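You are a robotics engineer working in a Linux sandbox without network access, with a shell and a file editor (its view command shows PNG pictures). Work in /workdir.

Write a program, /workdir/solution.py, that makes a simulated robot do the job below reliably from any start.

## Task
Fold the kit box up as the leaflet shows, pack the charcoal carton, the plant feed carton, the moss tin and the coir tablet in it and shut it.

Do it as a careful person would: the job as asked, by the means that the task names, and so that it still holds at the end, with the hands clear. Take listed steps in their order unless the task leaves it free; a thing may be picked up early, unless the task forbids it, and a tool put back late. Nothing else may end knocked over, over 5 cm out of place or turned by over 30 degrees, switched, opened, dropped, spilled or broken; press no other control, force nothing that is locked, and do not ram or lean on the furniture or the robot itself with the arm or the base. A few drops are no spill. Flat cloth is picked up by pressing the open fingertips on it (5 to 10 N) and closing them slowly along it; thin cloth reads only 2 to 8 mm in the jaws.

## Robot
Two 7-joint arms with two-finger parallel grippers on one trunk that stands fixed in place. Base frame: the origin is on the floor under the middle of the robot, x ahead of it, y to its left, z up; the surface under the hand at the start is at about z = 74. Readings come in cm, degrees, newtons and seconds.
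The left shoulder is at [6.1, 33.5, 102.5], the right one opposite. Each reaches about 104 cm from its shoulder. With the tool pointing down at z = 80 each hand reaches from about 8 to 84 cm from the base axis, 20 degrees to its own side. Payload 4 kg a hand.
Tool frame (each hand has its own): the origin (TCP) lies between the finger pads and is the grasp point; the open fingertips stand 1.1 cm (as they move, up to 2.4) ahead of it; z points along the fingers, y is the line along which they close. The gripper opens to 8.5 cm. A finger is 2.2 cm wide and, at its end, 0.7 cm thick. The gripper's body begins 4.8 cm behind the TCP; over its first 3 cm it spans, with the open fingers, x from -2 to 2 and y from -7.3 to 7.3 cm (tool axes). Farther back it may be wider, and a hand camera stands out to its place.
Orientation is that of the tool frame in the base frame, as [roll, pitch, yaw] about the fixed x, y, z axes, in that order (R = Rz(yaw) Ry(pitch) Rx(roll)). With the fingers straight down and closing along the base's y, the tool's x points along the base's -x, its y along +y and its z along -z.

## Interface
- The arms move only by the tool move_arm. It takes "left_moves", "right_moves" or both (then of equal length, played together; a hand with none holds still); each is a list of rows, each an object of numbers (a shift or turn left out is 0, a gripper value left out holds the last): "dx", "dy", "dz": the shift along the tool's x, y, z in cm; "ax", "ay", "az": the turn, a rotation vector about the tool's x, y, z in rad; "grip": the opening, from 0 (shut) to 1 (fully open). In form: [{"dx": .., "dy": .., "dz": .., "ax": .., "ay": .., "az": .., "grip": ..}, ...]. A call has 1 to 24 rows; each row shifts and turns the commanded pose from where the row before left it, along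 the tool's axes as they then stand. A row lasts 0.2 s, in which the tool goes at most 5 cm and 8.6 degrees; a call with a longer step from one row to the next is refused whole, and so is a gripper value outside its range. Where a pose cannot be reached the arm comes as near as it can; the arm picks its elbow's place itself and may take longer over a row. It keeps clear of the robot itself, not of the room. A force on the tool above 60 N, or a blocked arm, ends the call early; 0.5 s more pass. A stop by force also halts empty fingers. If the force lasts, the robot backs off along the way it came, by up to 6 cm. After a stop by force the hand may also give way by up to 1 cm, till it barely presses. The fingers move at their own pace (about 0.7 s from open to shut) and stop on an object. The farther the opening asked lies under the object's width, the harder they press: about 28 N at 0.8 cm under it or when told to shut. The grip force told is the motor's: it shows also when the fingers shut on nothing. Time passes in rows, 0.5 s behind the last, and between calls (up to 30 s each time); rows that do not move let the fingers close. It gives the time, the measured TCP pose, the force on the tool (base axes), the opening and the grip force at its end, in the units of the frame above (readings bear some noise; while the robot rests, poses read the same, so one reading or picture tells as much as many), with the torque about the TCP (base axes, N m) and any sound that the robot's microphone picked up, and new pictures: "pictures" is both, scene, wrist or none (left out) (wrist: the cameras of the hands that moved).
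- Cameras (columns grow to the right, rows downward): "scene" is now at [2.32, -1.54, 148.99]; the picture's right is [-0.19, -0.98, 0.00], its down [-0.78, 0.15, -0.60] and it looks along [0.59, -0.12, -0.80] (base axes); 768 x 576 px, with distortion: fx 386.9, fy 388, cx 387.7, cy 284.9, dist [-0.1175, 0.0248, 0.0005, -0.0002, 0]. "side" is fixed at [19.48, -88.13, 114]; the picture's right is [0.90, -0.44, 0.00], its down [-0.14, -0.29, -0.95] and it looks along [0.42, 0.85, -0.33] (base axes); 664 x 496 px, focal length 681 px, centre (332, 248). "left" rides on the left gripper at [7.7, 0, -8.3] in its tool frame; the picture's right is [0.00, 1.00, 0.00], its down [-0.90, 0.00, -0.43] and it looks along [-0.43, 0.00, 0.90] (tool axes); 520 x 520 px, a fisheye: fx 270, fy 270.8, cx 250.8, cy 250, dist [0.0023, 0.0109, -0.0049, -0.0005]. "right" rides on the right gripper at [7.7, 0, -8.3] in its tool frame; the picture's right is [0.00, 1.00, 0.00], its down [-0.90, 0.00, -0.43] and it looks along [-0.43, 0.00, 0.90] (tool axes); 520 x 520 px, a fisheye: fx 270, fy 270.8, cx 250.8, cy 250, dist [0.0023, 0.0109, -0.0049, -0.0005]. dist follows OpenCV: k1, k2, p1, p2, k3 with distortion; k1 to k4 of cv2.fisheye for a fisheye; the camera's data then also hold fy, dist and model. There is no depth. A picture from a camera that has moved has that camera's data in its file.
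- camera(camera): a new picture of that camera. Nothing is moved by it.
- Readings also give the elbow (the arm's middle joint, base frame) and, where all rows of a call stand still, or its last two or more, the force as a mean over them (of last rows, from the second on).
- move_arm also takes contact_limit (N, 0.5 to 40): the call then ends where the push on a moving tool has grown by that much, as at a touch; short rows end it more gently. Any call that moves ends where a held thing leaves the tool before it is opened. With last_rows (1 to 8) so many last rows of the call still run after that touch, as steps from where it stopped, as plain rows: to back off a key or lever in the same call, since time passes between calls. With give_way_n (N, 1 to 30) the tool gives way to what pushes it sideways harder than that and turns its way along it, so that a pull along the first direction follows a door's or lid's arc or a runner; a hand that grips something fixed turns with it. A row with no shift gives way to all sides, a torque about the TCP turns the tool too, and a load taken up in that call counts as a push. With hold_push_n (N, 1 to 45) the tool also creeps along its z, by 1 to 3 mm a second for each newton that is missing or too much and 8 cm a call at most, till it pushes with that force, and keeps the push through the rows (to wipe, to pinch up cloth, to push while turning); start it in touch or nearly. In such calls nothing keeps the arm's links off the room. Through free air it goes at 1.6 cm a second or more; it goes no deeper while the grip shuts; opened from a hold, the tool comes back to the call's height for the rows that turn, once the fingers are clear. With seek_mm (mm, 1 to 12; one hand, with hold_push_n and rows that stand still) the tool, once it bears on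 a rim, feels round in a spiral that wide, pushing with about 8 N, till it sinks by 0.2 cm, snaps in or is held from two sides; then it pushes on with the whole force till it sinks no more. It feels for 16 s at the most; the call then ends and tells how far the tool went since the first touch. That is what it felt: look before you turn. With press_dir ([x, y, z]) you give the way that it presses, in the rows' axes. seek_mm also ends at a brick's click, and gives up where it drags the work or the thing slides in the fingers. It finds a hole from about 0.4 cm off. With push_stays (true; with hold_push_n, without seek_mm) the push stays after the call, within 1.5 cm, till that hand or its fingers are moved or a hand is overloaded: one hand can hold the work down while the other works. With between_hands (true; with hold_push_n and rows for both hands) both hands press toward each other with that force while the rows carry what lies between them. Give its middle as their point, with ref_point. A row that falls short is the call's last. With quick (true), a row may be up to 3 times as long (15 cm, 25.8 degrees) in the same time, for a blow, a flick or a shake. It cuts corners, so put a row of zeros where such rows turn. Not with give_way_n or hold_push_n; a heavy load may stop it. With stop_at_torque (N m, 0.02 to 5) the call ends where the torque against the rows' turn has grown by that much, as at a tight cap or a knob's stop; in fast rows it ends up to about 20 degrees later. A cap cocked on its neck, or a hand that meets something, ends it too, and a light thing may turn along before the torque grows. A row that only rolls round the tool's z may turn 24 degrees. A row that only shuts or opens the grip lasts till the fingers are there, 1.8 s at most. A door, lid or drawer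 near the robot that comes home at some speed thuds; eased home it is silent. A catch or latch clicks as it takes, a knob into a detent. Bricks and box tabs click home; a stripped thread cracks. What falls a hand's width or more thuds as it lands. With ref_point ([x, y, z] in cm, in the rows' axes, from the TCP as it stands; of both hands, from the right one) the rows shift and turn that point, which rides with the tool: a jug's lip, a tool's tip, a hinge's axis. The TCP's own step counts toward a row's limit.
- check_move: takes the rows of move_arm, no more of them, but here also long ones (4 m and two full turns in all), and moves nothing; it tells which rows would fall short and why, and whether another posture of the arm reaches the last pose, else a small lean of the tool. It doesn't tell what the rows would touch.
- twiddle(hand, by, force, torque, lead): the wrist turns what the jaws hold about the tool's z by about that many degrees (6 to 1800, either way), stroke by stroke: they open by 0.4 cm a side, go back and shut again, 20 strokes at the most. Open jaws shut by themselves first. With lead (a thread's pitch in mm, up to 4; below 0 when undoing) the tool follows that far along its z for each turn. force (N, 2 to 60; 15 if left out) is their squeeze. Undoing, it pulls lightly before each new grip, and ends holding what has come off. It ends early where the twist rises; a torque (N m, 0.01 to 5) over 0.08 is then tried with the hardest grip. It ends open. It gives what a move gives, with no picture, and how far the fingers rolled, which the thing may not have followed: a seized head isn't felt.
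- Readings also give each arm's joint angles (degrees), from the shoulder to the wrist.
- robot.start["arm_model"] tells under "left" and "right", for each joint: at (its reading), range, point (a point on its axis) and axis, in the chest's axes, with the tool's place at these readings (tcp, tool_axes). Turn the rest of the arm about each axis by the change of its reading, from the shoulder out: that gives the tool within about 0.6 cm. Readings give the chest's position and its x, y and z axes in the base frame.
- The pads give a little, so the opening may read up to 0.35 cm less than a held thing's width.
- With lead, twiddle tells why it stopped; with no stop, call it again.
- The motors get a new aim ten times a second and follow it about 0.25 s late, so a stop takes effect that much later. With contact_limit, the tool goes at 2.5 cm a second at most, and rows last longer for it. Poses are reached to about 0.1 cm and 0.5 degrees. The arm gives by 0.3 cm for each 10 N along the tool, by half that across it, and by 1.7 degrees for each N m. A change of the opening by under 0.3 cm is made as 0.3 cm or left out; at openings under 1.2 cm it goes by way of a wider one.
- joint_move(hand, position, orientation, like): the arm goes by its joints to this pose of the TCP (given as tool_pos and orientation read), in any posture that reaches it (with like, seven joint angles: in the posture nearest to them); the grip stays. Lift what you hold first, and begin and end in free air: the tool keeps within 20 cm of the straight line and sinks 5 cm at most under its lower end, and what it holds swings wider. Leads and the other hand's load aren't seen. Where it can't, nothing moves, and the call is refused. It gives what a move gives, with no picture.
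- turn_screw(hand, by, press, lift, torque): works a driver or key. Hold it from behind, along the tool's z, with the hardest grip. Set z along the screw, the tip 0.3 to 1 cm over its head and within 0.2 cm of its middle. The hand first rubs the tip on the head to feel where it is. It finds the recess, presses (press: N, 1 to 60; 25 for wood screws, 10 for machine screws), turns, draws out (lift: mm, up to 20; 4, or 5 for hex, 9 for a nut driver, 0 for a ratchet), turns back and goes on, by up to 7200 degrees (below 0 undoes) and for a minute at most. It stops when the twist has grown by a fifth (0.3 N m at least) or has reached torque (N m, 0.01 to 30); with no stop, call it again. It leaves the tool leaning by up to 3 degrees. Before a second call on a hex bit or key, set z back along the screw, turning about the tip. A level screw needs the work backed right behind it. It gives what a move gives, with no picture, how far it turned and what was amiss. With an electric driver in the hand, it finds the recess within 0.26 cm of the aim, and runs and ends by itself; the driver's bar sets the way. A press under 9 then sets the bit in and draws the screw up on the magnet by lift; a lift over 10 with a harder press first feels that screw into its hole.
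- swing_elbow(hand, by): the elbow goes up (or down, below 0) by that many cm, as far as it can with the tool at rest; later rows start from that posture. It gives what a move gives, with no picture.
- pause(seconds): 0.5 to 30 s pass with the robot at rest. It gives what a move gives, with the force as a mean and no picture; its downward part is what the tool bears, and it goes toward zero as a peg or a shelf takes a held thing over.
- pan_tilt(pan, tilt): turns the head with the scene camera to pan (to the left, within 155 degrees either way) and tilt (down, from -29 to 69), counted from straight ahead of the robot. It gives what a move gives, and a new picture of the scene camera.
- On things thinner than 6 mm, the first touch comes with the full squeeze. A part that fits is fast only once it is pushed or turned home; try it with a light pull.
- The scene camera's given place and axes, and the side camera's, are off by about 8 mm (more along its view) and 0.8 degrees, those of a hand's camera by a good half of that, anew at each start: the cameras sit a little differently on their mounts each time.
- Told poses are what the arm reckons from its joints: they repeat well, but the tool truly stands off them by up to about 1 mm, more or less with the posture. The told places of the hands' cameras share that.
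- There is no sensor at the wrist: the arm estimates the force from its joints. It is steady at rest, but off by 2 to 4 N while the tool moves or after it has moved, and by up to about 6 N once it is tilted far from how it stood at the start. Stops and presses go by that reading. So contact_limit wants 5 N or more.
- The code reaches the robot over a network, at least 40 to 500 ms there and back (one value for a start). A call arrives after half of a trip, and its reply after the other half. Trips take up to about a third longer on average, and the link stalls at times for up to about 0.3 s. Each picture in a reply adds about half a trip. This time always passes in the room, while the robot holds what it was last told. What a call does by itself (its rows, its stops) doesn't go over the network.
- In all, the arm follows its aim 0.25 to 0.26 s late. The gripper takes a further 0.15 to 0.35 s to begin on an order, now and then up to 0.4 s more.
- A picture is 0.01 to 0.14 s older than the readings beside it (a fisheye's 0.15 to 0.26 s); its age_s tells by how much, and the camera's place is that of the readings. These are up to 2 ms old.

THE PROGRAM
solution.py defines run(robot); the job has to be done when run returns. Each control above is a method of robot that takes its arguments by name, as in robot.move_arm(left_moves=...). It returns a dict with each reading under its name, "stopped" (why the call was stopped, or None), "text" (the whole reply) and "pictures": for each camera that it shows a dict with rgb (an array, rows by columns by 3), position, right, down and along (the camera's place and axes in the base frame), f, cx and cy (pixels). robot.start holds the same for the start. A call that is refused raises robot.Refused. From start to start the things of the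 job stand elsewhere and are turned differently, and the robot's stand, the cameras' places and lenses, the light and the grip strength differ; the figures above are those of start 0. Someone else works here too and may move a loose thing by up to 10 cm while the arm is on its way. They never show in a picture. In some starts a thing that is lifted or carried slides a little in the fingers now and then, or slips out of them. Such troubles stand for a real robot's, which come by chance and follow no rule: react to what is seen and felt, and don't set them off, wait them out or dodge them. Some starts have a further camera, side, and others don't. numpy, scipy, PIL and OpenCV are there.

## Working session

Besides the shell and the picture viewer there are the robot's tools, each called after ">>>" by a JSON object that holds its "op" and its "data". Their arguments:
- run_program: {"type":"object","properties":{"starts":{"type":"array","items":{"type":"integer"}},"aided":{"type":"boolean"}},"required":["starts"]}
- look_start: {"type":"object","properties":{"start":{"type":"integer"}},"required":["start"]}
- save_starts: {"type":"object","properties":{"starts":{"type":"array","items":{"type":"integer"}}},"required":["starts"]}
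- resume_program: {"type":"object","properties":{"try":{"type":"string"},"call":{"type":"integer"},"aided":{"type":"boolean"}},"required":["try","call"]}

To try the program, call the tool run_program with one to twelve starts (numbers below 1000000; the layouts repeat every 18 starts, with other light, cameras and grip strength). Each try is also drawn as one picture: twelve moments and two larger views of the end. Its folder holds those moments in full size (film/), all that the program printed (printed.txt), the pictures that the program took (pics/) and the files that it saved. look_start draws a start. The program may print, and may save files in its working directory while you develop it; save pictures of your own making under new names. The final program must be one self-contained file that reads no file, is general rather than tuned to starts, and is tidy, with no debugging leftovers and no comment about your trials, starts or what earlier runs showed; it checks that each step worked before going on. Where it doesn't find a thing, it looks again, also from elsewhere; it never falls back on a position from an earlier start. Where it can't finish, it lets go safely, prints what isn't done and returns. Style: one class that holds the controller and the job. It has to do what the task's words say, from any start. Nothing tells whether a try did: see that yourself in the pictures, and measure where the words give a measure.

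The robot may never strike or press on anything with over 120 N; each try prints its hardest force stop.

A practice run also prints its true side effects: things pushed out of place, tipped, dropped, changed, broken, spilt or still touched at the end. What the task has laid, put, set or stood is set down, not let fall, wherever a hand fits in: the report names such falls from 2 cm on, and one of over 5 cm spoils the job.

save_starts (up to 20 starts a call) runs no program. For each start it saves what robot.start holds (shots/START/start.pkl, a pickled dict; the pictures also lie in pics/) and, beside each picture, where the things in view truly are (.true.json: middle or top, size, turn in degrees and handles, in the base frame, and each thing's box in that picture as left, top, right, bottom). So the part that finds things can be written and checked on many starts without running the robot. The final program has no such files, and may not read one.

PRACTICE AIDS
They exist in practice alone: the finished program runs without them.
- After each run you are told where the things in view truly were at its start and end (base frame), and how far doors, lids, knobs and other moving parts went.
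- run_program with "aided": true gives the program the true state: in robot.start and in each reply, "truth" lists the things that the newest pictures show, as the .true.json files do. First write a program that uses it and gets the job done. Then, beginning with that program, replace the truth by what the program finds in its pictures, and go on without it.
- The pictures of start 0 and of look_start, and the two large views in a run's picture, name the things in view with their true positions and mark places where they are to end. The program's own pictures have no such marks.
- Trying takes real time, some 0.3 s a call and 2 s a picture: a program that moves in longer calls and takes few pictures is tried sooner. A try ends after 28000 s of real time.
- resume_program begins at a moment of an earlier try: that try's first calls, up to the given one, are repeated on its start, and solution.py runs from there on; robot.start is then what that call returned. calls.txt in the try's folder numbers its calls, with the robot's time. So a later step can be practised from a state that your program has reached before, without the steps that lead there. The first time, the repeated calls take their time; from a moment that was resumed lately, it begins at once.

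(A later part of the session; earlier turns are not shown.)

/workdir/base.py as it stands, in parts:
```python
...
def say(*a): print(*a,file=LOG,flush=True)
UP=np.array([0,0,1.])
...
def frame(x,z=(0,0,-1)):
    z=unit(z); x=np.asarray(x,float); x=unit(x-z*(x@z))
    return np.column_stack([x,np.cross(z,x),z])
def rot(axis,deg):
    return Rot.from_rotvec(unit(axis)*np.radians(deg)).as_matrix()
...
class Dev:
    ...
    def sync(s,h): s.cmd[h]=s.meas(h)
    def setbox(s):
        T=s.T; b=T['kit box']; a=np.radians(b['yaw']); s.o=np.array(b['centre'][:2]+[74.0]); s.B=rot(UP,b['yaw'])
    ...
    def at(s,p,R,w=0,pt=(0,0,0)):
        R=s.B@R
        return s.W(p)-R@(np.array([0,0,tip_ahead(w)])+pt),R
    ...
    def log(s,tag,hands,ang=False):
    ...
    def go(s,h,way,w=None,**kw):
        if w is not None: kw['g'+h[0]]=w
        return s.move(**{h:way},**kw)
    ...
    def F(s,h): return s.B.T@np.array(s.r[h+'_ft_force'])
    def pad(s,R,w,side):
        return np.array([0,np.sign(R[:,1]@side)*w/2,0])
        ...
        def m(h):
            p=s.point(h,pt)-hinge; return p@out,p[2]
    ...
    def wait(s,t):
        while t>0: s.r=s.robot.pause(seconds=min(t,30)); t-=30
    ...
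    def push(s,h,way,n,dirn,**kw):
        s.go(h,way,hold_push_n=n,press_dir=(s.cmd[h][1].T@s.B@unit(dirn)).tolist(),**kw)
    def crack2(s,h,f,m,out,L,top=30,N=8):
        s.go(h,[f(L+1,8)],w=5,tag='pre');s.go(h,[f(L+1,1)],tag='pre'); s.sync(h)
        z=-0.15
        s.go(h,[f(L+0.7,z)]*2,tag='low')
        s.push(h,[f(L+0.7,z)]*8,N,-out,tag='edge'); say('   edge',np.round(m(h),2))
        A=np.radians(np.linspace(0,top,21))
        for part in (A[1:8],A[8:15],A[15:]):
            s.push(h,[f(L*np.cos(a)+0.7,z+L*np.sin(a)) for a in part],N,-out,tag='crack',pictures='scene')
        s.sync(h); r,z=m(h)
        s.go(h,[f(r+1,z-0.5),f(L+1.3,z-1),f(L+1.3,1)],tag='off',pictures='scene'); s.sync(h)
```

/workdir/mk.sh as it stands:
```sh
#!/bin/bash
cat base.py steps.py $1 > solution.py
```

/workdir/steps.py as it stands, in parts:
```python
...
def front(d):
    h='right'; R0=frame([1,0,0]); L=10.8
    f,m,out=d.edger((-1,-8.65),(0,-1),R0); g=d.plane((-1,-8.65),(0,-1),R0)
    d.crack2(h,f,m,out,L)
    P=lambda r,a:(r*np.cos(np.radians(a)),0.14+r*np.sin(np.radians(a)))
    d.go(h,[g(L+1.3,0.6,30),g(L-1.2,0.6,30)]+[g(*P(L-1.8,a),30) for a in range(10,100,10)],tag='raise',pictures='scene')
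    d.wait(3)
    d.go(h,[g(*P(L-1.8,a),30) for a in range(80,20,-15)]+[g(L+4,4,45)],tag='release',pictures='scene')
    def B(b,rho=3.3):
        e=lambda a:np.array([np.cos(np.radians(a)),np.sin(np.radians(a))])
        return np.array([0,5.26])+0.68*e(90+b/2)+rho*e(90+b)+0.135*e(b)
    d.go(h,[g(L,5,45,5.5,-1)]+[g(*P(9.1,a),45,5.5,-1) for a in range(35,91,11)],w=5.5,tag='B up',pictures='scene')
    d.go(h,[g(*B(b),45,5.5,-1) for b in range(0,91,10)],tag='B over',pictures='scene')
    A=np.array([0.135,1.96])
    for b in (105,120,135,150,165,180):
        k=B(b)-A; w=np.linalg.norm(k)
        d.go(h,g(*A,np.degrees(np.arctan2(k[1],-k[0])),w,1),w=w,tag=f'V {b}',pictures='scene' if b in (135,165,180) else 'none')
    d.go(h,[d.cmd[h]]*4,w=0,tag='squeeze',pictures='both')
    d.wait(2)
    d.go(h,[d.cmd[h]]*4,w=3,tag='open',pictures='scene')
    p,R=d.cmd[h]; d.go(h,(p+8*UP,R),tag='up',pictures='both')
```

>>> {"op": "run_program", "data": {"starts": [9,17], "aided": true}}

```text
start 9: the program ran to its end; ended at 204 s after 85 calls; force stops 0; side effects: kit box is still touched; picture: runs/016_start9/film.png
truly, at the start (base frame, cm): kit box middle [48.0, 14.9, 74.1], turned 0.0 degrees; charcoal carton middle [57.2, -17.0, 75.0], turned 52.0 degrees; kit box inside top [48.0, 15.1, 74.3], turned 0.0 degrees; plant feed carton middle [67.8, -2.1, 75.0], turned 29.0 degrees; moss tin middle [39.6, -15.4, 75.0], turned -25.0 degrees; coir tablet middle [53.9, -8.9, 74.9], turned -6.0 degrees; kit box back wall middle [48.0, 26.1, 74.1], turned to -0.0 degrees (shut 90.0, open 0.0); kit box left back ear middle [37.3, 26.0, 74.1], turned to 0.0 degrees (shut 90.0, open 0.0); kit box right back ear middle [58.7, 26.1, 74.1], turned to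 0.0 degrees (shut 90.0, open 0.0); kit box lid middle [47.9, 36.8, 74.1], turned to 0.0 degrees (shut 90.0, open 0.0); kit box left lid wing middle [38.3, 37.1, 74.1], turned to 0.0 degrees (shut 90.0, open 0.0); kit box right lid wing middle [57.6, 37.2, 74.1], turned to 0.0 degrees (shut 90.0, open 0.0); kit box left side middle [37.3, 14.8, 74.1], turned to -0.0 degrees (shut 90.0, open 0.0); kit box right side middle [58.7, 14.9, 74.1], turned to -0.0 degrees (shut 90.0, open 0.0); kit box inner wall middle [48.1, -2.1, 74.1], turned to -0.0 degrees (shut 90.0, open 0.0); kit box wall top middle [48.1, 0.8, 74.1], turned to -0.0 degrees (shut 90.0, open 0.0)
truly, at the end (base frame, cm): kit box middle [47.8, 14.6, 74.1], turned 0.0 degrees; charcoal carton middle [57.2, -17.0, 75.0], turned 52.0 degrees; kit box inside top [47.8, 14.8, 74.3], turned 0.0 degrees; plant feed carton middle [67.8, -2.1, 75.0], turned 29.0 degrees; moss tin middle [39.6, -15.4, 75.0], turned -25.0 degrees; coir tablet middle [53.9, -8.9, 74.9], turned -6.0 degrees; kit box right back ear middle [53.6, 23.3, 77.2], turned to 84.6 degrees (shut 90.0, open 0.0); kit box left back ear middle [42.0, 23.3, 77.1], turned to 82.3 degrees (shut 90.0, open 0.0); kit box back wall middle [47.7, 25.9, 74.2], turned to 0.3 degrees (shut 90.0, open 0.0); kit box right side middle [56.4, 14.7, 76.7], turned to 77.9 degrees (shut 90.0, open 0.0); kit box left side middle [39.2, 14.6, 76.7], turned to 81.4 degrees (shut 90.0, open 0.0); kit box left front ear middle [42.1, 6.0, 77.1], turned to 84.3 degrees (shut 90.0, open 0.0); kit box right front ear middle [53.6, 6.1, 77.3], turned to 85.1 degrees (shut 90.0, open 0.0); kit box front wall middle [47.8, 3.4, 74.2], turned to 0.9 degrees (shut 90.0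, open 0.0); kit box wall top middle [47.8, 0.5, 74.2], turned to -0.7 degrees (shut 90.0, open 0.0); kit box inner wall middle [47.8, -2.3, 74.2], turned to -0.5 degrees (shut 90.0, open 0.0)
truly, parts that move: kit box back wall turns from 90 (shut) to 0 (open) degrees: -0 at the start, -0 to 0.3 on the way, 0.3 at the end; kit box left back ear turns from 90 (shut) to 0 (open) degrees: 0 at the start, -11.8 to 142.9 on the way, 82.3 at the end; kit box right back ear turns from 90 (shut) to 0 (open) degrees: 0 at the start, -2.2 to 146.4 on the way, 84.6 at the end; kit box lid turns from 90 (shut) to 0 (open) degrees: 0 at the start, -0.1 to 0 on the way, -0.1 at the end; kit box left lid wing turns from 90 (shut) to 0 (open) degrees: 0 at the start, 0 to 0.1 on the way, 0.1 at the end; kit box right lid wing turns from 90 (shut) to 0 (open) degrees: 0 at the start, 0 to 0.1 on the way, 0.1 at the end; kit box left side turns from 90 (shut) to 0 (open) degrees: -0 at the start, -0 to 140.3 on the way, 81.4 at the end; kit box right side turns from 90 (shut) to 0 (open) degrees: -0 at the start, -0 to 135.5 on the way, 77.9 at the end

start 17: the program ran to its end; ended at 226 s after 87 calls; force stops 0; side effects: kit box is still touched; picture: runs/016_start17/film.png
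truly, at the start (base frame, cm): kit box middle [49.1, 15.1, 74.1], turned 8.0 degrees; charcoal carton middle [59.8, -13.7, 75.0], turned 36.0 degrees; kit box inside top [49.1, 15.3, 74.3], turned 8.0 degrees; plant feed carton middle [77.6, -6.1, 75.0], turned 6.0 degrees; moss tin middle [49.4, -11.2, 75.0], turned 169.0 degrees; coir tablet middle [69.0, -2.2, 74.9], turned 23.0 degrees; kit box back wall middle [47.5, 26.3, 74.1], turned to -0.0 degrees (shut 90.0, open 0.0); kit box right back ear middle [58.1, 27.7, 74.1], turned to 0.0 degrees (shut 90.0, open 0.0); kit box right side middle [59.7, 16.7, 74.1], turned to -0.0 degrees (shut 90.0, open 0.0); kit box left back ear middle [36.9, 24.7, 74.1], turned to 0.0 degrees (shut 90.0, open 0.0); kit box inner wall middle [51.5, -1.6, 74.1], turned to -0.0 degrees (shut 90.0, open 0.0); kit box left side middle [38.5, 13.6, 74.1], turned to -0.0 degrees (shut 90.0, open 0.0); kit box lid middle [46.0, 36.9, 74.1], turned to 0.0 degrees (shut 90.0, open 0.0); kit box wall top middle [51.1, 1.2, 74.1], turned to -0.0 degrees (shut 90.0, open 0.0); kit box right lid wing middle [55.5, 38.6, 74.1], turned to 0.0 degrees (shut 90.0, open 0.0); kit box front wall middle [50.7, 4.0, 74.1], turned to -0.0 degrees (shut 90.0, open 0.0)
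truly, at the end (base frame, cm): kit box middle [48.9, 14.9, 74.1], turned 7.0 degrees; charcoal carton middle [59.8, -13.7, 75.0], turned 36.0 degrees; kit box inside top [48.8, 15.0, 74.3], turned 7.0 degrees; plant feed carton middle [77.6, -6.1, 75.0], turned 6.0 degrees; moss tin middle [47.1, -9.9, 75.0], turned 174.0 degrees; coir tablet middle [69.0, -2.2, 74.9], turned 23.0 degrees; kit box left back ear middle [42.0, 22.7, 77.1], turned to 84.4 degrees (shut 90.0, open 0.0); kit box right back ear middle [53.7, 24.3, 77.3], turned to 82.4 degrees (shut 90.0, open 0.0); kit box back wall middle [47.4, 26.0, 74.1], turned to 0.3 degrees (shut 90.0, open 0.0); kit box left side middle [40.3, 13.8, 76.7], turned to 80.1 degrees (shut 90.0, open 0.0); kit box right side middle [57.5, 16.0, 76.6], turned to 77.1 degrees (shut 90.0, open 0.0); kit box left front ear middle [44.3, 5.6, 77.2], turned to 83.6 degrees (shut 90.0, open 0.0); kit box right front ear middle [55.8, 7.1, 77.3], turned to 85.5 degrees (shut 90.0, open 0.0); kit box front wall middle [50.3, 3.7, 74.2], turned to 0.4 degrees (shut 90.0, open 0.0); kit box wall top middle [50.6, 0.9, 74.2], turned to 0.8 degrees (shut 90.0, open 0.0); kit box inner wall middle [51.0, -2.0, 74.2], turned to -0.3 degrees (shut 90.0, open 0.0)
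truly, parts that move: kit box back wall turns from 90 (shut) to 0 (open) degrees: -0 at the start, -0 to 0.3 on the way, 0.3 at the end; kit box right back ear turns from 90 (shut) to 0 (open) degrees: 0 at the start, -3.2 to 140.7 on the way, 82.4 at the end; kit box right side turns from 90 (shut) to 0 (open) degrees: -0 at the start, -0 to 136.1 on the way, 77.1 at the end; kit box left back ear turns from 90 (shut) to 0 (open) degrees: 0 at the start, -7.3 to 146.8 on the way, 84.4 at the end; kit box inner wall turns from 90 (shut) to 0 (open) degrees: -0 at the start, -0.3 to 9.9 on the way, -0.3 at the end; kit box left side turns from 90 (shut) to 0 (open) degrees: -0 at the start, -0 to 138.1 on the way, 80.1 at the end; kit box lid turns from 90 (shut) to 0 (open) degrees: 0 at the start, 0 to 0 on the way, -0 at the end; kit box wall top turns from 90 (shut) to 0 (open) degrees: -0 at the start, -0 to 10.8 on the way, 0.8 at the end
```

```bash
cd /workdir; cat > lg <<'E'
#!/bin/bash
# lg [run number] [from pattern]
d=$(ls -d runs/${1}*/ | sort | tail -1); sed -E "s/ [A-Z]+=-?[01]\b//g" $d/log.txt | sed -n "/${2:-.}/,\$p" | cut -c1-${3:-170}
E
./lg 016 "ear pre"
```

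```text
71s ear pre: L [-8.73, 12.61, 7.49] w3.0 e0.03/0 Fl[0, 0, 0] Fr[-1, -2, 37]
72s ear down: L [-8.68, 12.69, 3.0] w3.0 e0.09/0 Fl[-1, 1, 1] Fr[-1, -1, 37]
73s fork: L [-8.2, 12.62, 3.03] w0.7 e0.04/0 Fl[-2, 1, 0] Fr[-1, -1, 37]
       LBE=5 LS=83 RS=79 box [0.1, -0.1, 0.1] y0.0 t0
78s ear: L [-5.97, 4.7, 3.0] w0.7 e0.11/0 Fl[-1, 2, -1] Fr[-1, -1, 36]
       LBE=142 LS=81 RS=79 box [0.1, -0.1, 0.1] y0.0 t0
87s ear back: L [-3.96, 8.67, 2.96] w0.5 e0.07/0 Fl[0, 2, 0] Fr[-1, -1, 37]
90s ear off: L [-4.01, 8.71, 7.51] w2.0 e0.09/0 Fl[-3, 1, -1] Fr[-1, -1, 37]
       LBE=82 LS=82 RS=79 box [0.1, -0.1, 0.1] y0.0 t0
93s ear pre: L [8.61, 12.67, 7.54] w3.0 e0.11/0 Fl[-3, 1, 0] Fr[-1, -1, 36]
94s ear down: L [8.67, 12.53, 2.95] w3.0 e0.10/0 Fl[-1, 0, 0] Fr[-1, -1, 37]
95s fork: L [8.22, 12.52, 3.02] w0.6 e0.10/0 Fl[1, 0, 0] Fr[-1, -1, 37]
       LS=82 RBE=5 RS=84 box [0.1, -0.1, 0.1] y0.0 t0
100s ear: L [5.67, 4.36, 2.69] w0.4 e0.51/1 Fl[-2, -2, -3] Fr[-1, -1, 36]
       LBE=82 LS=82 RBE=146 RS=87 box [0.0, 0.0, 0.1] y0.0 t0
110s ear back: L [3.6, 8.75, 2.9] w0.3 e0.31/1 Fl[-5, 2, -1] Fr[-1, -1, 36]
112s ear off: L [3.84, 8.64, 7.48] w2.0 e0.10/0 Fl[-2, 0, 0] Fr[-1, -1, 36]
       LBE=82 LS=82 RBE=85 RS=80 box [0.0, 0.0, 0.1] y0.0 t0
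113s : L [-0.03, 11.96, 13.92] w2.0 e0.09/0 Fl[-1, 2, 0] Fr[-1, -1, 37]
114s unpin: Fl[-2, 1, 0] R [-0.47, -14.35, 9.82] w0.0 e2.24/2 Fr[-2, -1, 1]
116s pin: L [0.03, 1.91, 0.66] w0.0 e0.13/1 Fl[-2, 0, 1] Fr[-2, 0, 0]
118s hold: L [-0.08, 2.0, 0.3] w0.0 e0.47/1 Fl[-1, 0, 37] Fr[-1, 0, -1]
121s ear pre: Fl[-1, 0, 37] R [-8.69, -12.62, 7.54] w3.0 e0.04/1 Fr[-2, -2, 0]
122s ear down: Fl[-1, 0, 37] R [-8.75, -12.56, 2.93] w3.0 e0.09/0 Fr[-1, -1, -2]
123s fork: Fl[-1, 0, 37] R [-8.25, -12.58, 2.98] w0.6 e0.05/0 Fr[-1, 0, -2]
       LBE=82 LFE=5 LS=86 RBE=85 RS=79 box [-0.2, -0.3, 0.1] y0.0 t0
128s ear: Fl[-1, 0, 37] R [-5.9, -4.69, 3.04] w0.6 e0.06/0 Fr[-1, 0, 0]
       LBE=82 LFE=144 LS=83 RBE=85 RS=79 box [-0.2, -0.3, 0.1] y0.0 t0
137s ear back: Fl[-1, 0, 37] R [-3.98, -8.63, 3.0] w0.6 e0.06/1 Fr[-1, 0, 0]
139s ear off: Fl[-1, 0, 38] R [-3.97, -8.69, 7.49] w2.0 e0.04/1 Fr[-2, -2, -2]
       LBE=82 LFE=84 LS=81 RBE=85 RS=79 box [-0.2, -0.3, 0.1] y0.0 t0
143s ear pre: Fl[-1, 0, 37] R [8.66, -12.64, 7.42] w3.0 e0.09/0 Fr[-2, -2, 0]
144s ear down: Fl[-1, 0, 37] R [8.73, -12.52, 3.1] w3.0 e0.13/0 Fr[-3, 0, 0]
146s fork: Fl[-1, 0, 38] R [8.24, -12.49, 3.01] w0.6 e0.12/0 Fr[0, 1, 0]
       LBE=82 LFE=84 LS=81 RBE=85 RFE=3 RS=83 box [-0.2, -0.3, 0.1] y0.0 t0
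151s ear: Fl[-1, 0, 38] R [5.87, -4.59, 3.0] w0.7 e0.10/0 Fr[-2, -1, 0]
       LBE=82 LFE=84 LS=81 RBE=85 RFE=145 RS=80 box [-0.2, -0.3, 0.1] y0.0 t0
160s ear back: Fl[-1, 0, 38] R [3.99, -8.62, 2.99] w0.6 e0.09/0 Fr[-1, 0, -1]
162s ear off: Fl[-1, 0, 38] R [3.93, -8.68, 7.51] w2.0 e0.01/0 Fr[-3, -1, -1]
       LBE=82 LFE=84 LS=81 RBE=85 RFE=85 RS=78 box [-0.2, -0.3, 0.1] y0.0 t0
164s pre: Fl[-1, 0, 38] R [-0.99, -17.98, 8.12] w5.0 e0.10/0 Fr[-2, -2, 0]
164s pre: Fl[-1, 0, 38] R [-0.99, -17.97, 1.14] w5.0 e0.08/0 Fr[-1, -1, 1]
165s low: Fl[-1, 0, 38] R [-0.97, -17.64, 0.23] w5.0 e0.16/0 Fr[-3, -2, 3]
168s edge: Fl[-1, 0, 38] R [-0.9, -17.02, 0.22] w5.1 e0.69/1 Fr[-3, -8, 6]
   edge [10.86  0.03]
170s crack: Fl[-1, 0, 38] R [-0.89, -16.83, 1.96] w5.1 e0.68/1 Fr[0, -8, 0]
       FW=5 IW=4 LBE=82 LFE=84 LS=81 RBE=85 RFE=85 RS=78 WT=5 box [-0.2, -0.3, 0.1] y0.0 t0
172s crack: Fl[-1, 0, 38] R [-0.91, -16.26, 3.82] w5.1 e0.72/1 Fr[0, -7, 0]
       FW=11 IW=9 LBE=82 LFE=84 LS=81 RBE=85 RFE=85 RS=78 WT=10 box [-0.2, -0.3, 0.1] y0.0 t0
173s crack: Fl[-1, 0, 38] R [-0.91, -15.4, 5.36] w5.1 e0.84/1 Fr[0, -5, 0]
       FW=17 IW=12 LBE=82 LFE=84 LS=81 RBE=85 RFE=85 RS=78 WT=13 box [-0.2, -0.3, 0.1] y0.0 t0
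175s off: Fl[-1, 0, 38] R [-0.99, -17.9, 1.39] w5.0 e0.39/1 Fr[-2, -1, 0]
       FW=2 LBE=82 LFE=84 LS=81 RBE=85 RFE=85 RS=78 box [-0.2, -0.3, 0.1] y0.0 t0
178s raise: Fl[-1, -1, 37] R [-1.03, -6.51, 10.27] w5.0 e0.12/0 Fr[-2, -2, 2]
       LBE=82 LFE=84 LS=81 RBE=85 RFE=85 RS=78 box [-0.2, -0.3, 0.1] y0.0 t0
184s release: Fl[-1, 1, 38] R [-1.07, -21.62, 5.78] w5.0 e0.10/0 Fr[-1, -2, 2]
       LBE=82 LFE=84 LS=81 RBE=85 RFE=85 RS=78 box [-0.2, -0.3, 0.1] y0.0 t0
186s B up: Fl[0, -1, 37] R [-1.02, -10.56, 7.23] w5.5 e0.08/0 Fr[0, -3, 1]
       LBE=82 LFE=84 LS=81 RBE=85 RFE=85 RS=78 box [-0.2, -0.3, 0.1] y0.0 t0
188s B over: Fl[-1, 0, 38] R [-1.12, -6.76, 3.84] w5.5 e0.16/0 Fr[-1, -2, 1]
       LBE=82 LFE=84 LS=81 RBE=85 RFE=85 RS=78 box [-0.2, -0.3, 0.1] y0.0 t0
190s V 105: Fl[-1, 0, 38] R [-1.02, -6.83, 3.36] w4.9 e0.10/0 Fr[-2, -1, 0]
191s V 120: Fl[-1, 0, 38] R [-1.05, -6.93, 2.94] w4.2 e0.09/0 Fr[-1, -1, 1]
192s V 135: Fl[-1, 0, 37] R [-1.04, -7.14, 2.55] w3.5 e0.09/0 Fr[0, -3, 1]
       LBE=82 LFE=84 LS=81 RBE=85 RFE=85 RS=78 box [-0.2, -0.3, 0.1] y0.0 t0
194s V 150: Fl[-1, 0, 38] R [-1.03, -7.52, 2.19] w2.7 e0.11/0 Fr[-1, -2, 2]
195s V 165: Fl[-1, -1, 38] R [-1.05, -7.87, 2.0] w1.8 e0.09/0 Fr[-2, -1, 0]
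       LBE=82 LFE=84 LS=81 RBE=85 RFE=85 RS=78 box [-0.2, -0.3, 0.1] y0.0 t0
196s V 180: Fl[-1, 0, 38] R [-1.06, -8.29, 1.89] w1.0 e0.10/0 Fr[-2, -2, -1]
       LBE=82 LFE=84 LS=81 RBE=85 RFE=85 RS=78 box [-0.2, -0.3, 0.1] y0.0 t0
198s squeeze: Fl[-1, 0, 38] R [-1.09, -8.3, 1.97] w0.0 e0.09/0 Fr[-4, -1, 0]
       LBE=82 LFE=84 LS=81 RBE=85 RFE=85 RS=78 box [-0.2, -0.3, 0.1] y0.0 t0
203s open: Fl[-1, 0, 38] R [-1.03, -8.31, 1.96] w3.0 e0.09/0 Fr[-3, 0, -1]
       LBE=82 LFE=84 LS=81 RBE=85 RFE=85 RS=78 box [-0.2, -0.3, 0.1] y0.0 t0
204s up: Fl[-1, 0, 38] R [-1.01, -8.25, 9.98] w3.0 e0.09/0 Fr[-2, -1, 0]
       LBE=82 LFE=84 LS=81 RBE=85 RFE=85 RS=78 box [-0.2, -0.3, 0.1] y0.0 t0
```

```bash
cd /workdir
sed -n '60,72p' runs/016_start9/calls.txt | cut -c1-150
python3 - <<'E'
s=open('base.py').read()
i=s.index('    def crack2(')
s=s[:i]+'''    def chain(s,h,g,m,out,L,N=8):
        s.go(h,[g(L+1,8)],w=5,tag='pre');s.go(h,[g(L+1,1)],tag='pre'); s.sync(h)
        z=-0.15
        s.go(h,[g(L+0.7,z)]*2,tag='low')
        s.push(h,[g(L+0.7,z)]*8,N,-out,tag='edge'); say('   edge',np.round(m(h),2))
        s.push(h,[g(L*np.cos(a)+0.7,z+L*np.sin(a)) for a in np.radians(np.linspace(1.5,28,18))],N,-out,tag='crack',pictures='scene')
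        s.sync(h); r,z=m(h); a0=np.degrees(np.arctan2(z,r)); r0=np.hypot(r,z)
        P=lambda r,a:(r*np.cos(np.radians(a)),r*np.sin(np.radians(a)))
        s.go(h,[g(*P(r0,a)) for a in np.linspace(a0,50,6)[1:]],tag='lift',pictures='scene')
        s.go(h,[g(*P(r0-dr,a),t) for dr,a,t in ((0.3,56,10),(0.7,62,15),(1.1,70,20),(1.4,80,25),(1.6,90,30))],tag='raise',pictures='scene')
'''
open('base.py','w').write(s)
s=open('steps.py').read()
i=s.index("    d.crack2"); j=s.index("    def B(b")
s=s[:i]+'''    P=lambda r,a:(r*np.cos(np.radians(a)),0.14+r*np.sin(np.radians(a)))
    d.chain(h,g,m,out,L)
    d.wait(2)
    d.go(h,[g(*P(L-1.8,a),30) for a in range(80,40,-15)]+[g(L+3,5,45)],tag='release',pictures='scene'); d.sync(h)
'''+s[j:]
s=s.replace("d.go(h,[g(L,5,45,5.5,-1)]+[g(*P(9.1,a),45,5.5,-1) for a in range(35,91,11)]","d.go(h,[g(L-1,7,45,5.5,-1)]+[g(*P(9.1,a),45,5.5,-1) for a in range(46,91,11)]")
open('steps.py','w').write(s)
E
cat > e3.py <<'E'
def run(robot):
    d=Dev(robot); d.r=robot.camera(camera='scene') if 0 else d.r
    d.setbox(); front(d)
E
./mk.sh e3.py
```

```text
60 157.4 s pause
61 160.0 s move_arm
62 162.1 s move_arm
63 163.5 s move_arm
64 164.5 s move_arm
65 165.4 s move_arm
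66 167.6 s move_arm
67 169.6 s move_arm
68 171.6 s move_arm
69 173.4 s move_arm
70 174.6 s move_arm
71 178.0 s move_arm
72 181.6 s pause
```

>>> {"op": "resume_program", "data": {"try": "016_start9", "call": 62, "aided": true}}

```text
start 9: the program ran to its end; ended at 199 s after 21 calls; force stops 0; side effects: kit box is still touched; picture: runs/017_start9/film.png
truly, at the start (base frame, cm): kit box middle [48.0, 14.9, 74.1], turned 0.0 degrees; charcoal carton middle [57.2, -17.0, 75.0], turned 52.0 degrees; kit box inside top [48.0, 15.1, 74.3], turned 0.0 degrees; plant feed carton middle [67.8, -2.1, 75.0], turned 29.0 degrees; moss tin middle [39.6, -15.4, 75.0], turned -25.0 degrees; coir tablet middle [53.9, -8.9, 74.9], turned -6.0 degrees; kit box back wall middle [48.0, 26.1, 74.1], turned to -0.0 degrees (shut 90.0, open 0.0); kit box left back ear middle [37.3, 26.0, 74.1], turned to 0.0 degrees (shut 90.0, open 0.0); kit box right back ear middle [58.7, 26.1, 74.1], turned to 0.0 degrees (shut 90.0, open 0.0); kit box lid middle [47.9, 36.8, 74.1], turned to 0.0 degrees (shut 90.0, open 0.0); kit box left lid wing middle [38.3, 37.1, 74.1], turned to 0.0 degrees (shut 90.0, open 0.0); kit box right lid wing middle [57.6, 37.2, 74.1], turned to 0.0 degrees (shut 90.0, open 0.0); kit box left side middle [37.3, 14.8, 74.1], turned to -0.0 degrees (shut 90.0, open 0.0); kit box right side middle [58.7, 14.9, 74.1], turned to -0.0 degrees (shut 90.0, open 0.0); kit box inner wall middle [48.1, -2.1, 74.1], turned to -0.0 degrees (shut 90.0, open 0.0); kit box wall top middle [48.1, 0.8, 74.1], turned to -0.0 degrees (shut 90.0, open 0.0)
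truly, at the end (base frame, cm): kit box middle [47.8, 14.6, 74.1], turned 0.0 degrees; charcoal carton middle [57.2, -17.0, 75.0], turned 52.0 degrees; kit box inside top [47.8, 14.8, 74.3], turned 0.0 degrees; plant feed carton middle [67.8, -2.1, 75.0], turned 29.0 degrees; moss tin middle [39.6, -15.4, 75.0], turned -25.0 degrees; coir tablet middle [53.9, -8.9, 74.9], turned -6.0 degrees; kit box right back ear middle [53.6, 23.2, 77.2], turned to 84.6 degrees (shut 90.0, open 0.0); kit box left back ear middle [42.0, 23.3, 77.1], turned to 82.3 degrees (shut 90.0, open 0.0); kit box back wall middle [47.7, 25.9, 74.1], turned to 0.3 degrees (shut 90.0, open 0.0); kit box right side middle [56.4, 14.7, 76.7], turned to 77.9 degrees (shut 90.0, open 0.0); kit box left side middle [39.2, 14.6, 76.7], turned to 81.4 degrees (shut 90.0, open 0.0); kit box left front ear middle [42.1, 6.0, 77.1], turned to 84.3 degrees (shut 90.0, open 0.0); kit box right front ear middle [53.6, 6.1, 77.3], turned to 85.1 degrees (shut 90.0, open 0.0); kit box front wall middle [47.8, 3.4, 74.3], turned to 2.9 degrees (shut 90.0, open 0.0); kit box wall top middle [47.8, 0.5, 74.4], turned to -1.5 degrees (shut 90.0, open 0.0); kit box inner wall middle [47.8, -2.3, 74.4], turned to -1.0 degrees (shut 90.0, open 0.0)
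truly, parts that move: kit box back wall turns from 90 (shut) to 0 (open) degrees: -0 at the start, -0 to 0.3 on the way, 0.3 at the end; kit box left back ear turns from 90 (shut) to 0 (open) degrees: 0 at the start, -11.8 to 142.9 on the way, 82.3 at the end; kit box right back ear turns from 90 (shut) to 0 (open) degrees: 0 at the start, -2.2 to 146.4 on the way, 84.6 at the end; kit box lid turns from 90 (shut) to 0 (open) degrees: 0 at the start, -0.1 to 0 on the way, -0.1 at the end; kit box left lid wing turns from 90 (shut) to 0 (open) degrees: 0 at the start, 0 to 0.1 on the way, 0.1 at the end; kit box right lid wing turns from 90 (shut) to 0 (open) degrees: 0 at the start, 0 to 0.1 on the way, 0.1 at the end; kit box left side turns from 90 (shut) to 0 (open) degrees: -0 at the start, -0 to 140.3 on the way, 81.4 at the end; kit box right side turns from 90 (shut) to 0 (open) degrees: -0 at the start, -0 to 135.5 on the way, 77.9 at the end
```

```bash
cd /workdir; ./lg 017
```

```text
164s pre: Fl[-1, 0, 38] R [-1.04, -17.93, 8.27] w5.0 e0.07/0 Fr[-2, -2, 1]
165s pre: Fl[-1, 0, 38] R [-1.05, -17.89, 1.3] w5.0 e0.12/0 Fr[-1, -2, -1]
166s low: Fl[-1, 0, 37] R [-1.0, -17.75, 0.24] w5.0 e0.18/0 Fr[-3, -2, 6]
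168s edge: Fl[-1, 0, 38] R [-0.91, -16.88, 0.23] w5.1 e0.81/0 Fr[-2, -5, 5]
   edge [10.72  0.03]
172s crack: Fl[-1, 0, 38] R [-0.95, -15.39, 4.97] w5.1 e1.04/0 Fr[-2, -5, -1]
       FW=15 IW=11 LBE=82 LFE=84 LS=81 RBE=85 RFE=85 RS=78 WT=12 box [0.0, 0.0, 0.1] y0.0 t0
174s lift: Fl[-1, 0, 38] R [-1.08, -12.51, 8.25] w5.0 e0.34/0 Fr[0, -1, 1]
       FW=3 LBE=82 LFE=84 LS=81 RBE=85 RFE=85 RS=78 WT=-2 box [0.0, 0.0, 0.1] y0.0 t0
175s raise: Fl[-1, 0, 38] R [-1.04, -6.17, 10.22] w5.0 e0.35/0 Fr[-1, -3, 1]
       FW=3 LBE=82 LFE=84 LS=81 RBE=85 RFE=85 RS=78 WT=-2 box [0.0, 0.0, 0.1] y0.0 t0
180s release: Fl[-1, 0, 38] R [-1.11, -20.3, 6.83] w5.0 e0.40/0 Fr[0, -2, 2]
       FW=3 LBE=82 LFE=84 LS=81 RBE=85 RFE=85 RS=78 WT=-2 box [0.0, 0.0, 0.1] y0.0 t0
181s B up: Fl[-1, 0, 38] R [-0.9, -10.58, 7.25] w5.5 e0.11/0 Fr[-2, -2, 0]
       FW=3 LBE=82 LFE=84 LS=81 RBE=85 RFE=85 RS=78 WT=-2 box [0.0, 0.0, 0.1] y0.0 t0
184s B over: Fl[-1, 0, 37] R [-0.95, -6.83, 3.93] w5.5 e0.06/0 Fr[1, -4, 1]
       FW=3 LBE=82 LFE=84 LS=81 RBE=85 RFE=85 RS=78 WT=-2 box [0.0, 0.0, 0.1] y0.0 t0
185s V 105: Fl[-1, 0, 38] R [-1.0, -6.83, 3.49] w4.9 e0.03/1 Fr[0, -3, 1]
186s V 120: Fl[-1, 0, 38] R [-1.03, -6.98, 3.04] w4.2 e0.04/0 Fr[-2, -2, 2]
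188s V 135: Fl[-1, 0, 38] R [-0.97, -7.18, 2.65] w3.5 e0.05/0 Fr[-1, -2, 0]
       FW=3 LBE=82 LFE=84 LS=81 RBE=85 RFE=85 RS=78 WT=-2 box [0.0, 0.0, 0.1] y0.0 t0
189s V 150: Fl[-1, 0, 38] R [-1.01, -7.46, 2.3] w2.7 e0.03/0 Fr[-4, -1, 2]
190s V 165: Fl[-1, -1, 38] R [-0.98, -7.86, 2.09] w1.8 e0.04/0 Fr[-1, -2, 0]
       FW=3 LBE=82 LFE=84 LS=81 RBE=85 RFE=85 RS=78 WT=-2 box [0.0, 0.0, 0.1] y0.0 t0
192s V 180: Fl[-1, 0, 38] R [-1.0, -8.28, 1.97] w1.0 e0.03/0 Fr[-2, 0, -1]
       FW=3 LBE=82 LFE=84 LS=81 RBE=85 RFE=85 RS=78 WT=-2 box [0.0, 0.0, 0.1] y0.0 t0
194s squeeze: Fl[-1, 0, 38] R [-1.04, -8.3, 2.03] w0.0 e0.05/0 Fr[-2, 0, -1]
       FW=3 LBE=82 LFE=84 LS=81 RBE=85 RFE=85 RS=78 WT=-2 box [0.0, 0.0, 0.1] y0.0 t0
198s open: Fl[-1, 0, 38] R [-0.98, -8.31, 2.01] w3.0 e0.04/0 Fr[-3, 0, 0]
       FW=3 LBE=82 LFE=84 LS=81 RBE=85 RFE=85 RS=78 WT=-2 box [0.0, 0.0, 0.1] y0.0 t0
199s up: Fl[-1, 0, 38] R [-0.96, -8.26, 10.12] w3.0 e0.10/0 Fr[-1, 0, -2]
       FW=3 LBE=82 LFE=84 LS=81 RBE=85 RFE=85 RS=78 WT=-2 box [0.0, 0.0, 0.1] y0.0 t0
```

```bash
cd /workdir
python3 - <<'E'
s=open('base.py').read()
i=s.index('    def chain(')
s=s[:i]+'''    def sidelift(s,h,su,sv,edge,rho,N=9,top=48):
        out=np.array([su,0,0.]); w=5; R0=frame([0,sv,0])
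        def f(r,a=0,z=-0.2):
            R=rot([sv,0,0],0.35*a)@rot([0,su,0],5+a/5)@R0; b=np.radians(a)
            return s.at([su*r,sv*(8.65+rho*np.cos(b)),z+rho*np.sin(b)],R,w,s.pad(R,w,out))
        s.go(h,f(edge+1,0,8),w=w,tag='pre');s.go(h,f(edge+1,0,1),tag='pre'); s.sync(h)
        s.go(h,[f(edge+0.7)]*2,tag='low')
        pre=0.4
        for k in range(4):
            s.go(h,[f(edge-pre)]*3,step=0.6,tag='edge')
            n=s.F(h)@out
            if n>N-1.5: break
            pre+=min(0.6,(N-n)/14)
        for A in ((4,8,12,16,20),(25,30,35,40,top)):
            s.go(h,[f(edge-pre,a) for a in A],tag='lift',pictures='scene')
        s.go(h,[f(edge-pre,top)]*8+[f(edge-pre,top-12),f(edge+1,top-15)],tag='off',pictures='scene')
        p,R=s.cmd[h]; s.go(h,(p+6*UP,R),tag='up',pictures='scene')
'''
open('base.py','w').write(s)
s=open('steps.py').read()
s=s.replace("    d.chain(h,g,m,out,L)\n","""    d.sidelift(h,-1,-1,7.82,9.2)
    d.go(h,[g(L+1.5,10,30)]); d.sync(h)
    d.go(h,[g(L+1.5,1.2,30),g(L-1.5,1.2,30)]+[g(*P(L-1.8,a),30) for a in range(10,100,10)],tag='raise',pictures='scene')
""")
open('steps.py','w').write(s)
E
./mk.sh e3.py
```

```text
(no output)
```

>>> {"op": "resume_program", "data": {"try": "016_start9", "call": 62, "aided": true}}

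```text
start 9: the program ran to its end; ended at 208 s after 25 calls; force stops 0; side effects: kit box is still touched; picture: runs/018_start9/film.png
truly, at the start (base frame, cm): kit box middle [48.0, 14.9, 74.1], turned 0.0 degrees; charcoal carton middle [57.2, -17.0, 75.0], turned 52.0 degrees; kit box inside top [48.0, 15.1, 74.3], turned 0.0 degrees; plant feed carton middle [67.8, -2.1, 75.0], turned 29.0 degrees; moss tin middle [39.6, -15.4, 75.0], turned -25.0 degrees; coir tablet middle [53.9, -8.9, 74.9], turned -6.0 degrees; kit box back wall middle [48.0, 26.1, 74.1], turned to -0.0 degrees (shut 90.0, open 0.0); kit box left back ear middle [37.3, 26.0, 74.1], turned to 0.0 degrees (shut 90.0, open 0.0); kit box right back ear middle [58.7, 26.1, 74.1], turned to 0.0 degrees (shut 90.0, open 0.0); kit box lid middle [47.9, 36.8, 74.1], turned to 0.0 degrees (shut 90.0, open 0.0); kit box left lid wing middle [38.3, 37.1, 74.1], turned to 0.0 degrees (shut 90.0, open 0.0); kit box right lid wing middle [57.6, 37.2, 74.1], turned to 0.0 degrees (shut 90.0, open 0.0); kit box left side middle [37.3, 14.8, 74.1], turned to -0.0 degrees (shut 90.0, open 0.0); kit box right side middle [58.7, 14.9, 74.1], turned to -0.0 degrees (shut 90.0, open 0.0); kit box inner wall middle [48.1, -2.1, 74.1], turned to -0.0 degrees (shut 90.0, open 0.0); kit box wall top middle [48.1, 0.8, 74.1], turned to -0.0 degrees (shut 90.0, open 0.0)
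truly, at the end (base frame, cm): kit box middle [47.8, 14.6, 74.1], turned 0.0 degrees; charcoal carton middle [57.2, -17.0, 75.0], turned 52.0 degrees; kit box inside top [47.8, 14.8, 74.3], turned 0.0 degrees; plant feed carton middle [67.8, -2.1, 75.0], turned 29.0 degrees; moss tin middle [39.6, -15.4, 75.0], turned -25.0 degrees; coir tablet middle [53.9, -8.9, 74.9], turned -6.0 degrees; kit box right back ear middle [53.6, 23.2, 77.2], turned to 84.6 degrees (shut 90.0, open 0.0); kit box left back ear middle [42.0, 23.3, 77.1], turned to 82.3 degrees (shut 90.0, open 0.0); kit box back wall middle [47.7, 25.9, 74.1], turned to 0.3 degrees (shut 90.0, open 0.0); kit box right side middle [56.5, 14.7, 76.7], turned to 77.8 degrees (shut 90.0, open 0.0); kit box left side middle [39.2, 14.6, 76.7], turned to 81.1 degrees (shut 90.0, open 0.0); kit box left front ear middle [42.1, 6.0, 77.1], turned to 84.1 degrees (shut 90.0, open 0.0); kit box right front ear middle [53.6, 6.1, 77.3], turned to 85.1 degrees (shut 90.0, open 0.0); kit box front wall middle [47.8, 3.4, 74.3], turned to 3.4 degrees (shut 90.0, open 0.0); kit box wall top middle [47.8, 0.5, 74.5], turned to -0.1 degrees (shut 90.0, open 0.0); kit box inner wall middle [47.8, -2.3, 74.6], turned to 0.2 degrees (shut 90.0, open 0.0)
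truly, parts that move: kit box back wall turns from 90 (shut) to 0 (open) degrees: -0 at the start, -0 to 0.3 on the way, 0.3 at the end; kit box left back ear turns from 90 (shut) to 0 (open) degrees: 0 at the start, 0 to 82.3 on the way, 82.3 at the end; kit box right back ear turns from 90 (shut) to 0 (open) degrees: 0 at the start, 0 to 84.6 on the way, 84.6 at the end; kit box lid turns from 90 (shut) to 0 (open) degrees: 0 at the start, 0 to 0 on the way, 0 at the end; kit box left lid wing turns from 90 (shut) to 0 (open) degrees: 0 at the start, 0 to 0 on the way, 0 at the end; kit box right lid wing turns from 90 (shut) to 0 (open) degrees: 0 at the start, 0 to 0 on the way, 0 at the end; kit box left side turns from 90 (shut) to 0 (open) degrees: -0 at the start, -0 to 81.4 on the way, 81.1 at the end; kit box right side turns from 90 (shut) to 0 (open) degrees: -0 at the start, -0 to 77.9 on the way, 77.8 at the end
```

```bash
cd /workdir; ./lg 018 | sed -E 's/ LBE=82| RBE=85//g'
```

```text
165s pre: Fl[-1, 0, 38] R [-6.33, -17.81, 8.25] w5.0 e0.05/0 Fr[-1, -1, -1]
167s pre: Fl[-1, 0, 38] R [-6.37, -17.72, 1.35] w5.0 e0.18/0 Fr[-2, -2, -1]
168s low: Fl[-1, -1, 38] R [-6.17, -17.82, 0.25] w5.1 e0.25/0 Fr[-4, 0, 7]
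169s edge: Fl[-1, 0, 37] R [-5.21, -17.74, 0.22] w5.1 e0.34/1 Fr[-6, -1, 8]
170s edge: Fl[-1, 0, 37] R [-5.1, -17.73, 0.22] w5.1 e0.42/1 Fr[-8, 0, 8]
172s lift: Fl[-1, 0, 38] R [-5.11, -17.31, 3.1] w5.1 e0.44/0 Fr[-7, 0, -4]
       FW=16 IW=2 LFE=84 LS=81 RFE=85 RS=78 WT=4 box [0.0, 0.0, 0.1] y0.0 t0
174s lift: Fl[-1, 0, 38] R [-4.87, -14.62, 7.11] w5.0 e0.15/0 Fr[-1, 1, -3]
       FW=3 LFE=84 LS=81 RFE=85 RS=78 box [0.0, 0.0, 0.1] y0.0 t0
177s off: Fl[-1, 0, 37] R [-6.38, -16.3, 5.14] w5.0 e0.17/0 Fr[-2, -1, -2]
       FW=3 LFE=84 LS=81 RFE=85 RS=78 box [0.0, 0.0, 0.1] y0.0 t0
178s up: Fl[-1, 0, 38] R [-6.41, -16.25, 11.25] w5.0 e0.07/0 Fr[-1, 0, -1]
       FW=3 LFE=84 LS=81 RFE=85 RS=78 box [0.0, 0.0, 0.1] y0.0 t0
181s : Fl[-1, 0, 37] R [-1.02, -18.81, 11.17] w5.0 e0.08/0 Fr[-3, -1, 0]
184s raise: Fl[-1, -1, 38] R [-0.97, -6.5, 10.34] w5.0 e0.05/0 Fr[-2, -3, 1]
       FW=3 LFE=84 LS=81 RFE=85 RS=78 box [0.0, 0.0, 0.1] y0.0 t0
189s release: Fl[-1, 0, 38] R [-0.96, -20.69, 6.71] w5.0 e0.07/0 Fr[-1, -3, 3]
       FW=3 LFE=84 LS=81 RFE=85 RS=78 box [0.0, 0.0, 0.1] y0.0 t0
190s B up: Fl[-1, -1, 37] R [-1.02, -10.6, 7.32] w5.5 e0.02/0 Fr[-1, -2, 2]
       FW=3 LFE=84 LS=81 RFE=85 RS=78 box [0.0, 0.0, 0.1] y0.0 t0
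193s B over: Fl[-1, 0, 38] R [-1.16, -6.76, 3.94] w5.5 e0.16/0 Fr[-1, -4, 2]
       FW=3 LFE=84 LS=81 RFE=85 RS=78 box [0.0, 0.0, 0.1] y0.0 t0
194s V 105: Fl[-1, -1, 38] R [-1.09, -6.79, 3.43] w4.9 e0.11/0 Fr[0, -2, 2]
196s V 120: Fl[-1, -1, 38] R [-1.14, -6.87, 2.95] w4.2 e0.17/0 Fr[-2, -1, 0]
197s V 135: Fl[-1, 0, 38] R [-1.13, -7.15, 2.64] w3.5 e0.14/0 Fr[-2, -1, 0]
       FW=3 LFE=84 LS=81 RFE=85 RS=78 box [0.0, 0.0, 0.1] y0.0 t0
198s V 150: Fl[-1, 0, 38] R [-1.13, -7.48, 2.28] w2.7 e0.13/0 Fr[-1, -2, 1]
200s V 165: Fl[-1, 0, 38] R [-1.09, -7.88, 2.05] w1.8 e0.09/0 Fr[0, 0, -1]
       FW=3 LFE=84 LS=81 RFE=85 RS=78 box [0.0, 0.0, 0.1] y0.0 t0
201s V 180: Fl[-1, -1, 38] R [-1.08, -8.26, 1.92] w1.0 e0.10/0 Fr[-1, -1, 0]
       FW=3 LFE=84 LS=81 RFE=85 RS=78 box [0.0, 0.0, 0.1] y0.0 t0
202s squeeze: Fl[-1, 0, 38] R [-1.11, -8.27, 1.98] w0.0 e0.12/0 Fr[-2, 0, 0]
       FW=3 LFE=84 LS=81 RFE=85 RS=78 box [0.0, 0.0, 0.1] y0.0 t0
207s open: Fl[-1, 0, 38] R [-1.09, -8.28, 2.09] w3.0 e0.11/0 Fr[-1, 0, 0]
       FW=3 LFE=84 LS=81 RFE=85 RS=78 box [0.0, 0.0, 0.1] y0.0 t0
208s up: Fl[-1, 0, 38] R [-1.11, -8.23, 10.05] w3.0 e0.14/0 Fr[-2, -2, -1]
       FW=3 LFE=84 LS=81 RFE=85 RS=78 box [0.0, 0.0, 0.1] y0.0 t0
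```

```bash
cd /workdir && python3 - <<'E'
s=open('base.py').read()
s=s.replace("R=rot([sv,0,0],0.35*a)@rot([0,su,0],5+a/5)@R0","R=rot([sv,0,0],0.35*a)@rot([0,su,0],5+a/8)@R0")
s=s.replace("N=9,top=48","N=14,top=38").replace("pre=0.4\n","pre=0.7\n").replace("((4,8,12,16,20),(25,30,35,40,top))","((3,6,9,12,15,18,21),(23,25,27,29,31),(33,35,37,top))")
s=s.replace("[f(edge-pre,top)]*8+[f(edge-pre,top-12),f(edge+1,top-15)]","[f(edge-pre,top)]*8+[f(edge-pre,top-12),f(edge-pre,top-20),f(edge+1,top-20)]")
open('base.py','w').write(s)
s=open('steps.py').read()
s=s.replace("7.82,9.2)","7.87,8.2)")
s=s.replace("[g(L+1.5,1.2,30),g(L-1.5,1.2,30)]+[g(*P(L-1.8,a),30) for a in range(10,100,10)]","[g(L+1.5,0.6,35),g(L-0.6,0.6,35)]+[g(*P(L-min(1.8,0.6+a/25),a),35) for a in range(10,100,10)]").replace("g(L+1.5,10,30)","g(L+1.5,10,35)").replace("g(*P(L-1.8,a),30) for a in range(80","g(*P(L-1.8,a),35) for a in range(80")
open('steps.py','w').write(s)
E
./mk.sh e3.py
```

```text
(no output)
```

>>> {"op": "resume_program", "data": {"try": "016_start9", "call": 62, "aided": true}}

```text
start 9: the program ran to its end; ended at 209 s after 26 calls; force stops 0; side effects: kit box is still touched; picture: runs/019_start9/film.png
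truly, at the start (base frame, cm): kit box middle [48.0, 14.9, 74.1], turned 0.0 degrees; charcoal carton middle [57.2, -17.0, 75.0], turned 52.0 degrees; kit box inside top [48.0, 15.1, 74.3], turned 0.0 degrees; plant feed carton middle [67.8, -2.1, 75.0], turned 29.0 degrees; moss tin middle [39.6, -15.4, 75.0], turned -25.0 degrees; coir tablet middle [53.9, -8.9, 74.9], turned -6.0 degrees; kit box back wall middle [48.0, 26.1, 74.1], turned to -0.0 degrees (shut 90.0, open 0.0); kit box left back ear middle [37.3, 26.0, 74.1], turned to 0.0 degrees (shut 90.0, open 0.0); kit box right back ear middle [58.7, 26.1, 74.1], turned to 0.0 degrees (shut 90.0, open 0.0); kit box lid middle [47.9, 36.8, 74.1], turned to 0.0 degrees (shut 90.0, open 0.0); kit box left lid wing middle [38.3, 37.1, 74.1], turned to 0.0 degrees (shut 90.0, open 0.0); kit box right lid wing middle [57.6, 37.2, 74.1], turned to 0.0 degrees (shut 90.0, open 0.0); kit box left side middle [37.3, 14.8, 74.1], turned to -0.0 degrees (shut 90.0, open 0.0); kit box right side middle [58.7, 14.9, 74.1], turned to -0.0 degrees (shut 90.0, open 0.0); kit box inner wall middle [48.1, -2.1, 74.1], turned to -0.0 degrees (shut 90.0, open 0.0); kit box wall top middle [48.1, 0.8, 74.1], turned to -0.0 degrees (shut 90.0, open 0.0)
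truly, at the end (base frame, cm): kit box middle [47.9, 14.7, 74.1], turned 1.0 degrees; charcoal carton middle [57.2, -17.0, 75.0], turned 52.0 degrees; kit box inside top [47.9, 14.8, 74.3], turned 1.0 degrees; plant feed carton middle [67.8, -2.1, 75.0], turned 29.0 degrees; moss tin middle [39.6, -15.4, 75.0], turned -25.0 degrees; coir tablet middle [53.9, -8.9, 74.9], turned -6.0 degrees; kit box inner wall middle [48.0, 5.0, 80.0], turned to 69.5 degrees (shut 90.0, open 0.0); kit box right back ear middle [53.5, 23.4, 77.2], turned to 84.6 degrees (shut 90.0, open 0.0); kit box left back ear middle [42.1, 23.3, 77.0], turned to 82.3 degrees (shut 90.0, open 0.0); kit box back wall middle [47.7, 25.9, 74.2], turned to 0.4 degrees (shut 90.0, open 0.0); kit box wall top middle [48.1, 2.8, 78.5], turned to 30.0 degrees (shut 90.0, open 0.0); kit box right side middle [56.5, 14.8, 76.7], turned to 79.7 degrees (shut 90.0, open 0.0); kit box left side middle [39.4, 14.5, 76.7], turned to 82.8 degrees (shut 90.0, open 0.0); kit box left front ear middle [42.4, 6.0, 77.0], turned to 84.4 degrees (shut 90.0, open 0.0); kit box front wall middle [48.0, 4.4, 76.2], turned to 51.8 degrees (shut 90.0, open 0.0); kit box right front ear middle [53.8, 6.2, 77.2], turned to 85.2 degrees (shut 90.0, open 0.0)
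truly, parts that move: kit box back wall turns from 90 (shut) to 0 (open) degrees: -0 at the start, -0 to 0.4 on the way, 0.4 at the end; kit box left back ear turns from 90 (shut) to 0 (open) degrees: 0 at the start, 0 to 82.3 on the way, 82.3 at the end; kit box right back ear turns from 90 (shut) to 0 (open) degrees: 0 at the start, 0 to 84.6 on the way, 84.6 at the end; kit box lid turns from 90 (shut) to 0 (open) degrees: 0 at the start, 0 to 0 on the way, 0 at the end; kit box left lid wing turns from 90 (shut) to 0 (open) degrees: 0 at the start, 0 to 0 on the way, 0 at the end; kit box right lid wing turns from 90 (shut) to 0 (open) degrees: 0 at the start, 0 to 0 on the way, 0 at the end; kit box left side turns from 90 (shut) to 0 (open) degrees: -0 at the start, -0 to 87.7 on the way, 82.8 at the end; kit box right side turns from 90 (shut) to 0 (open) degrees: -0 at the start, -0 to 87.7 on the way, 79.7 at the end
```

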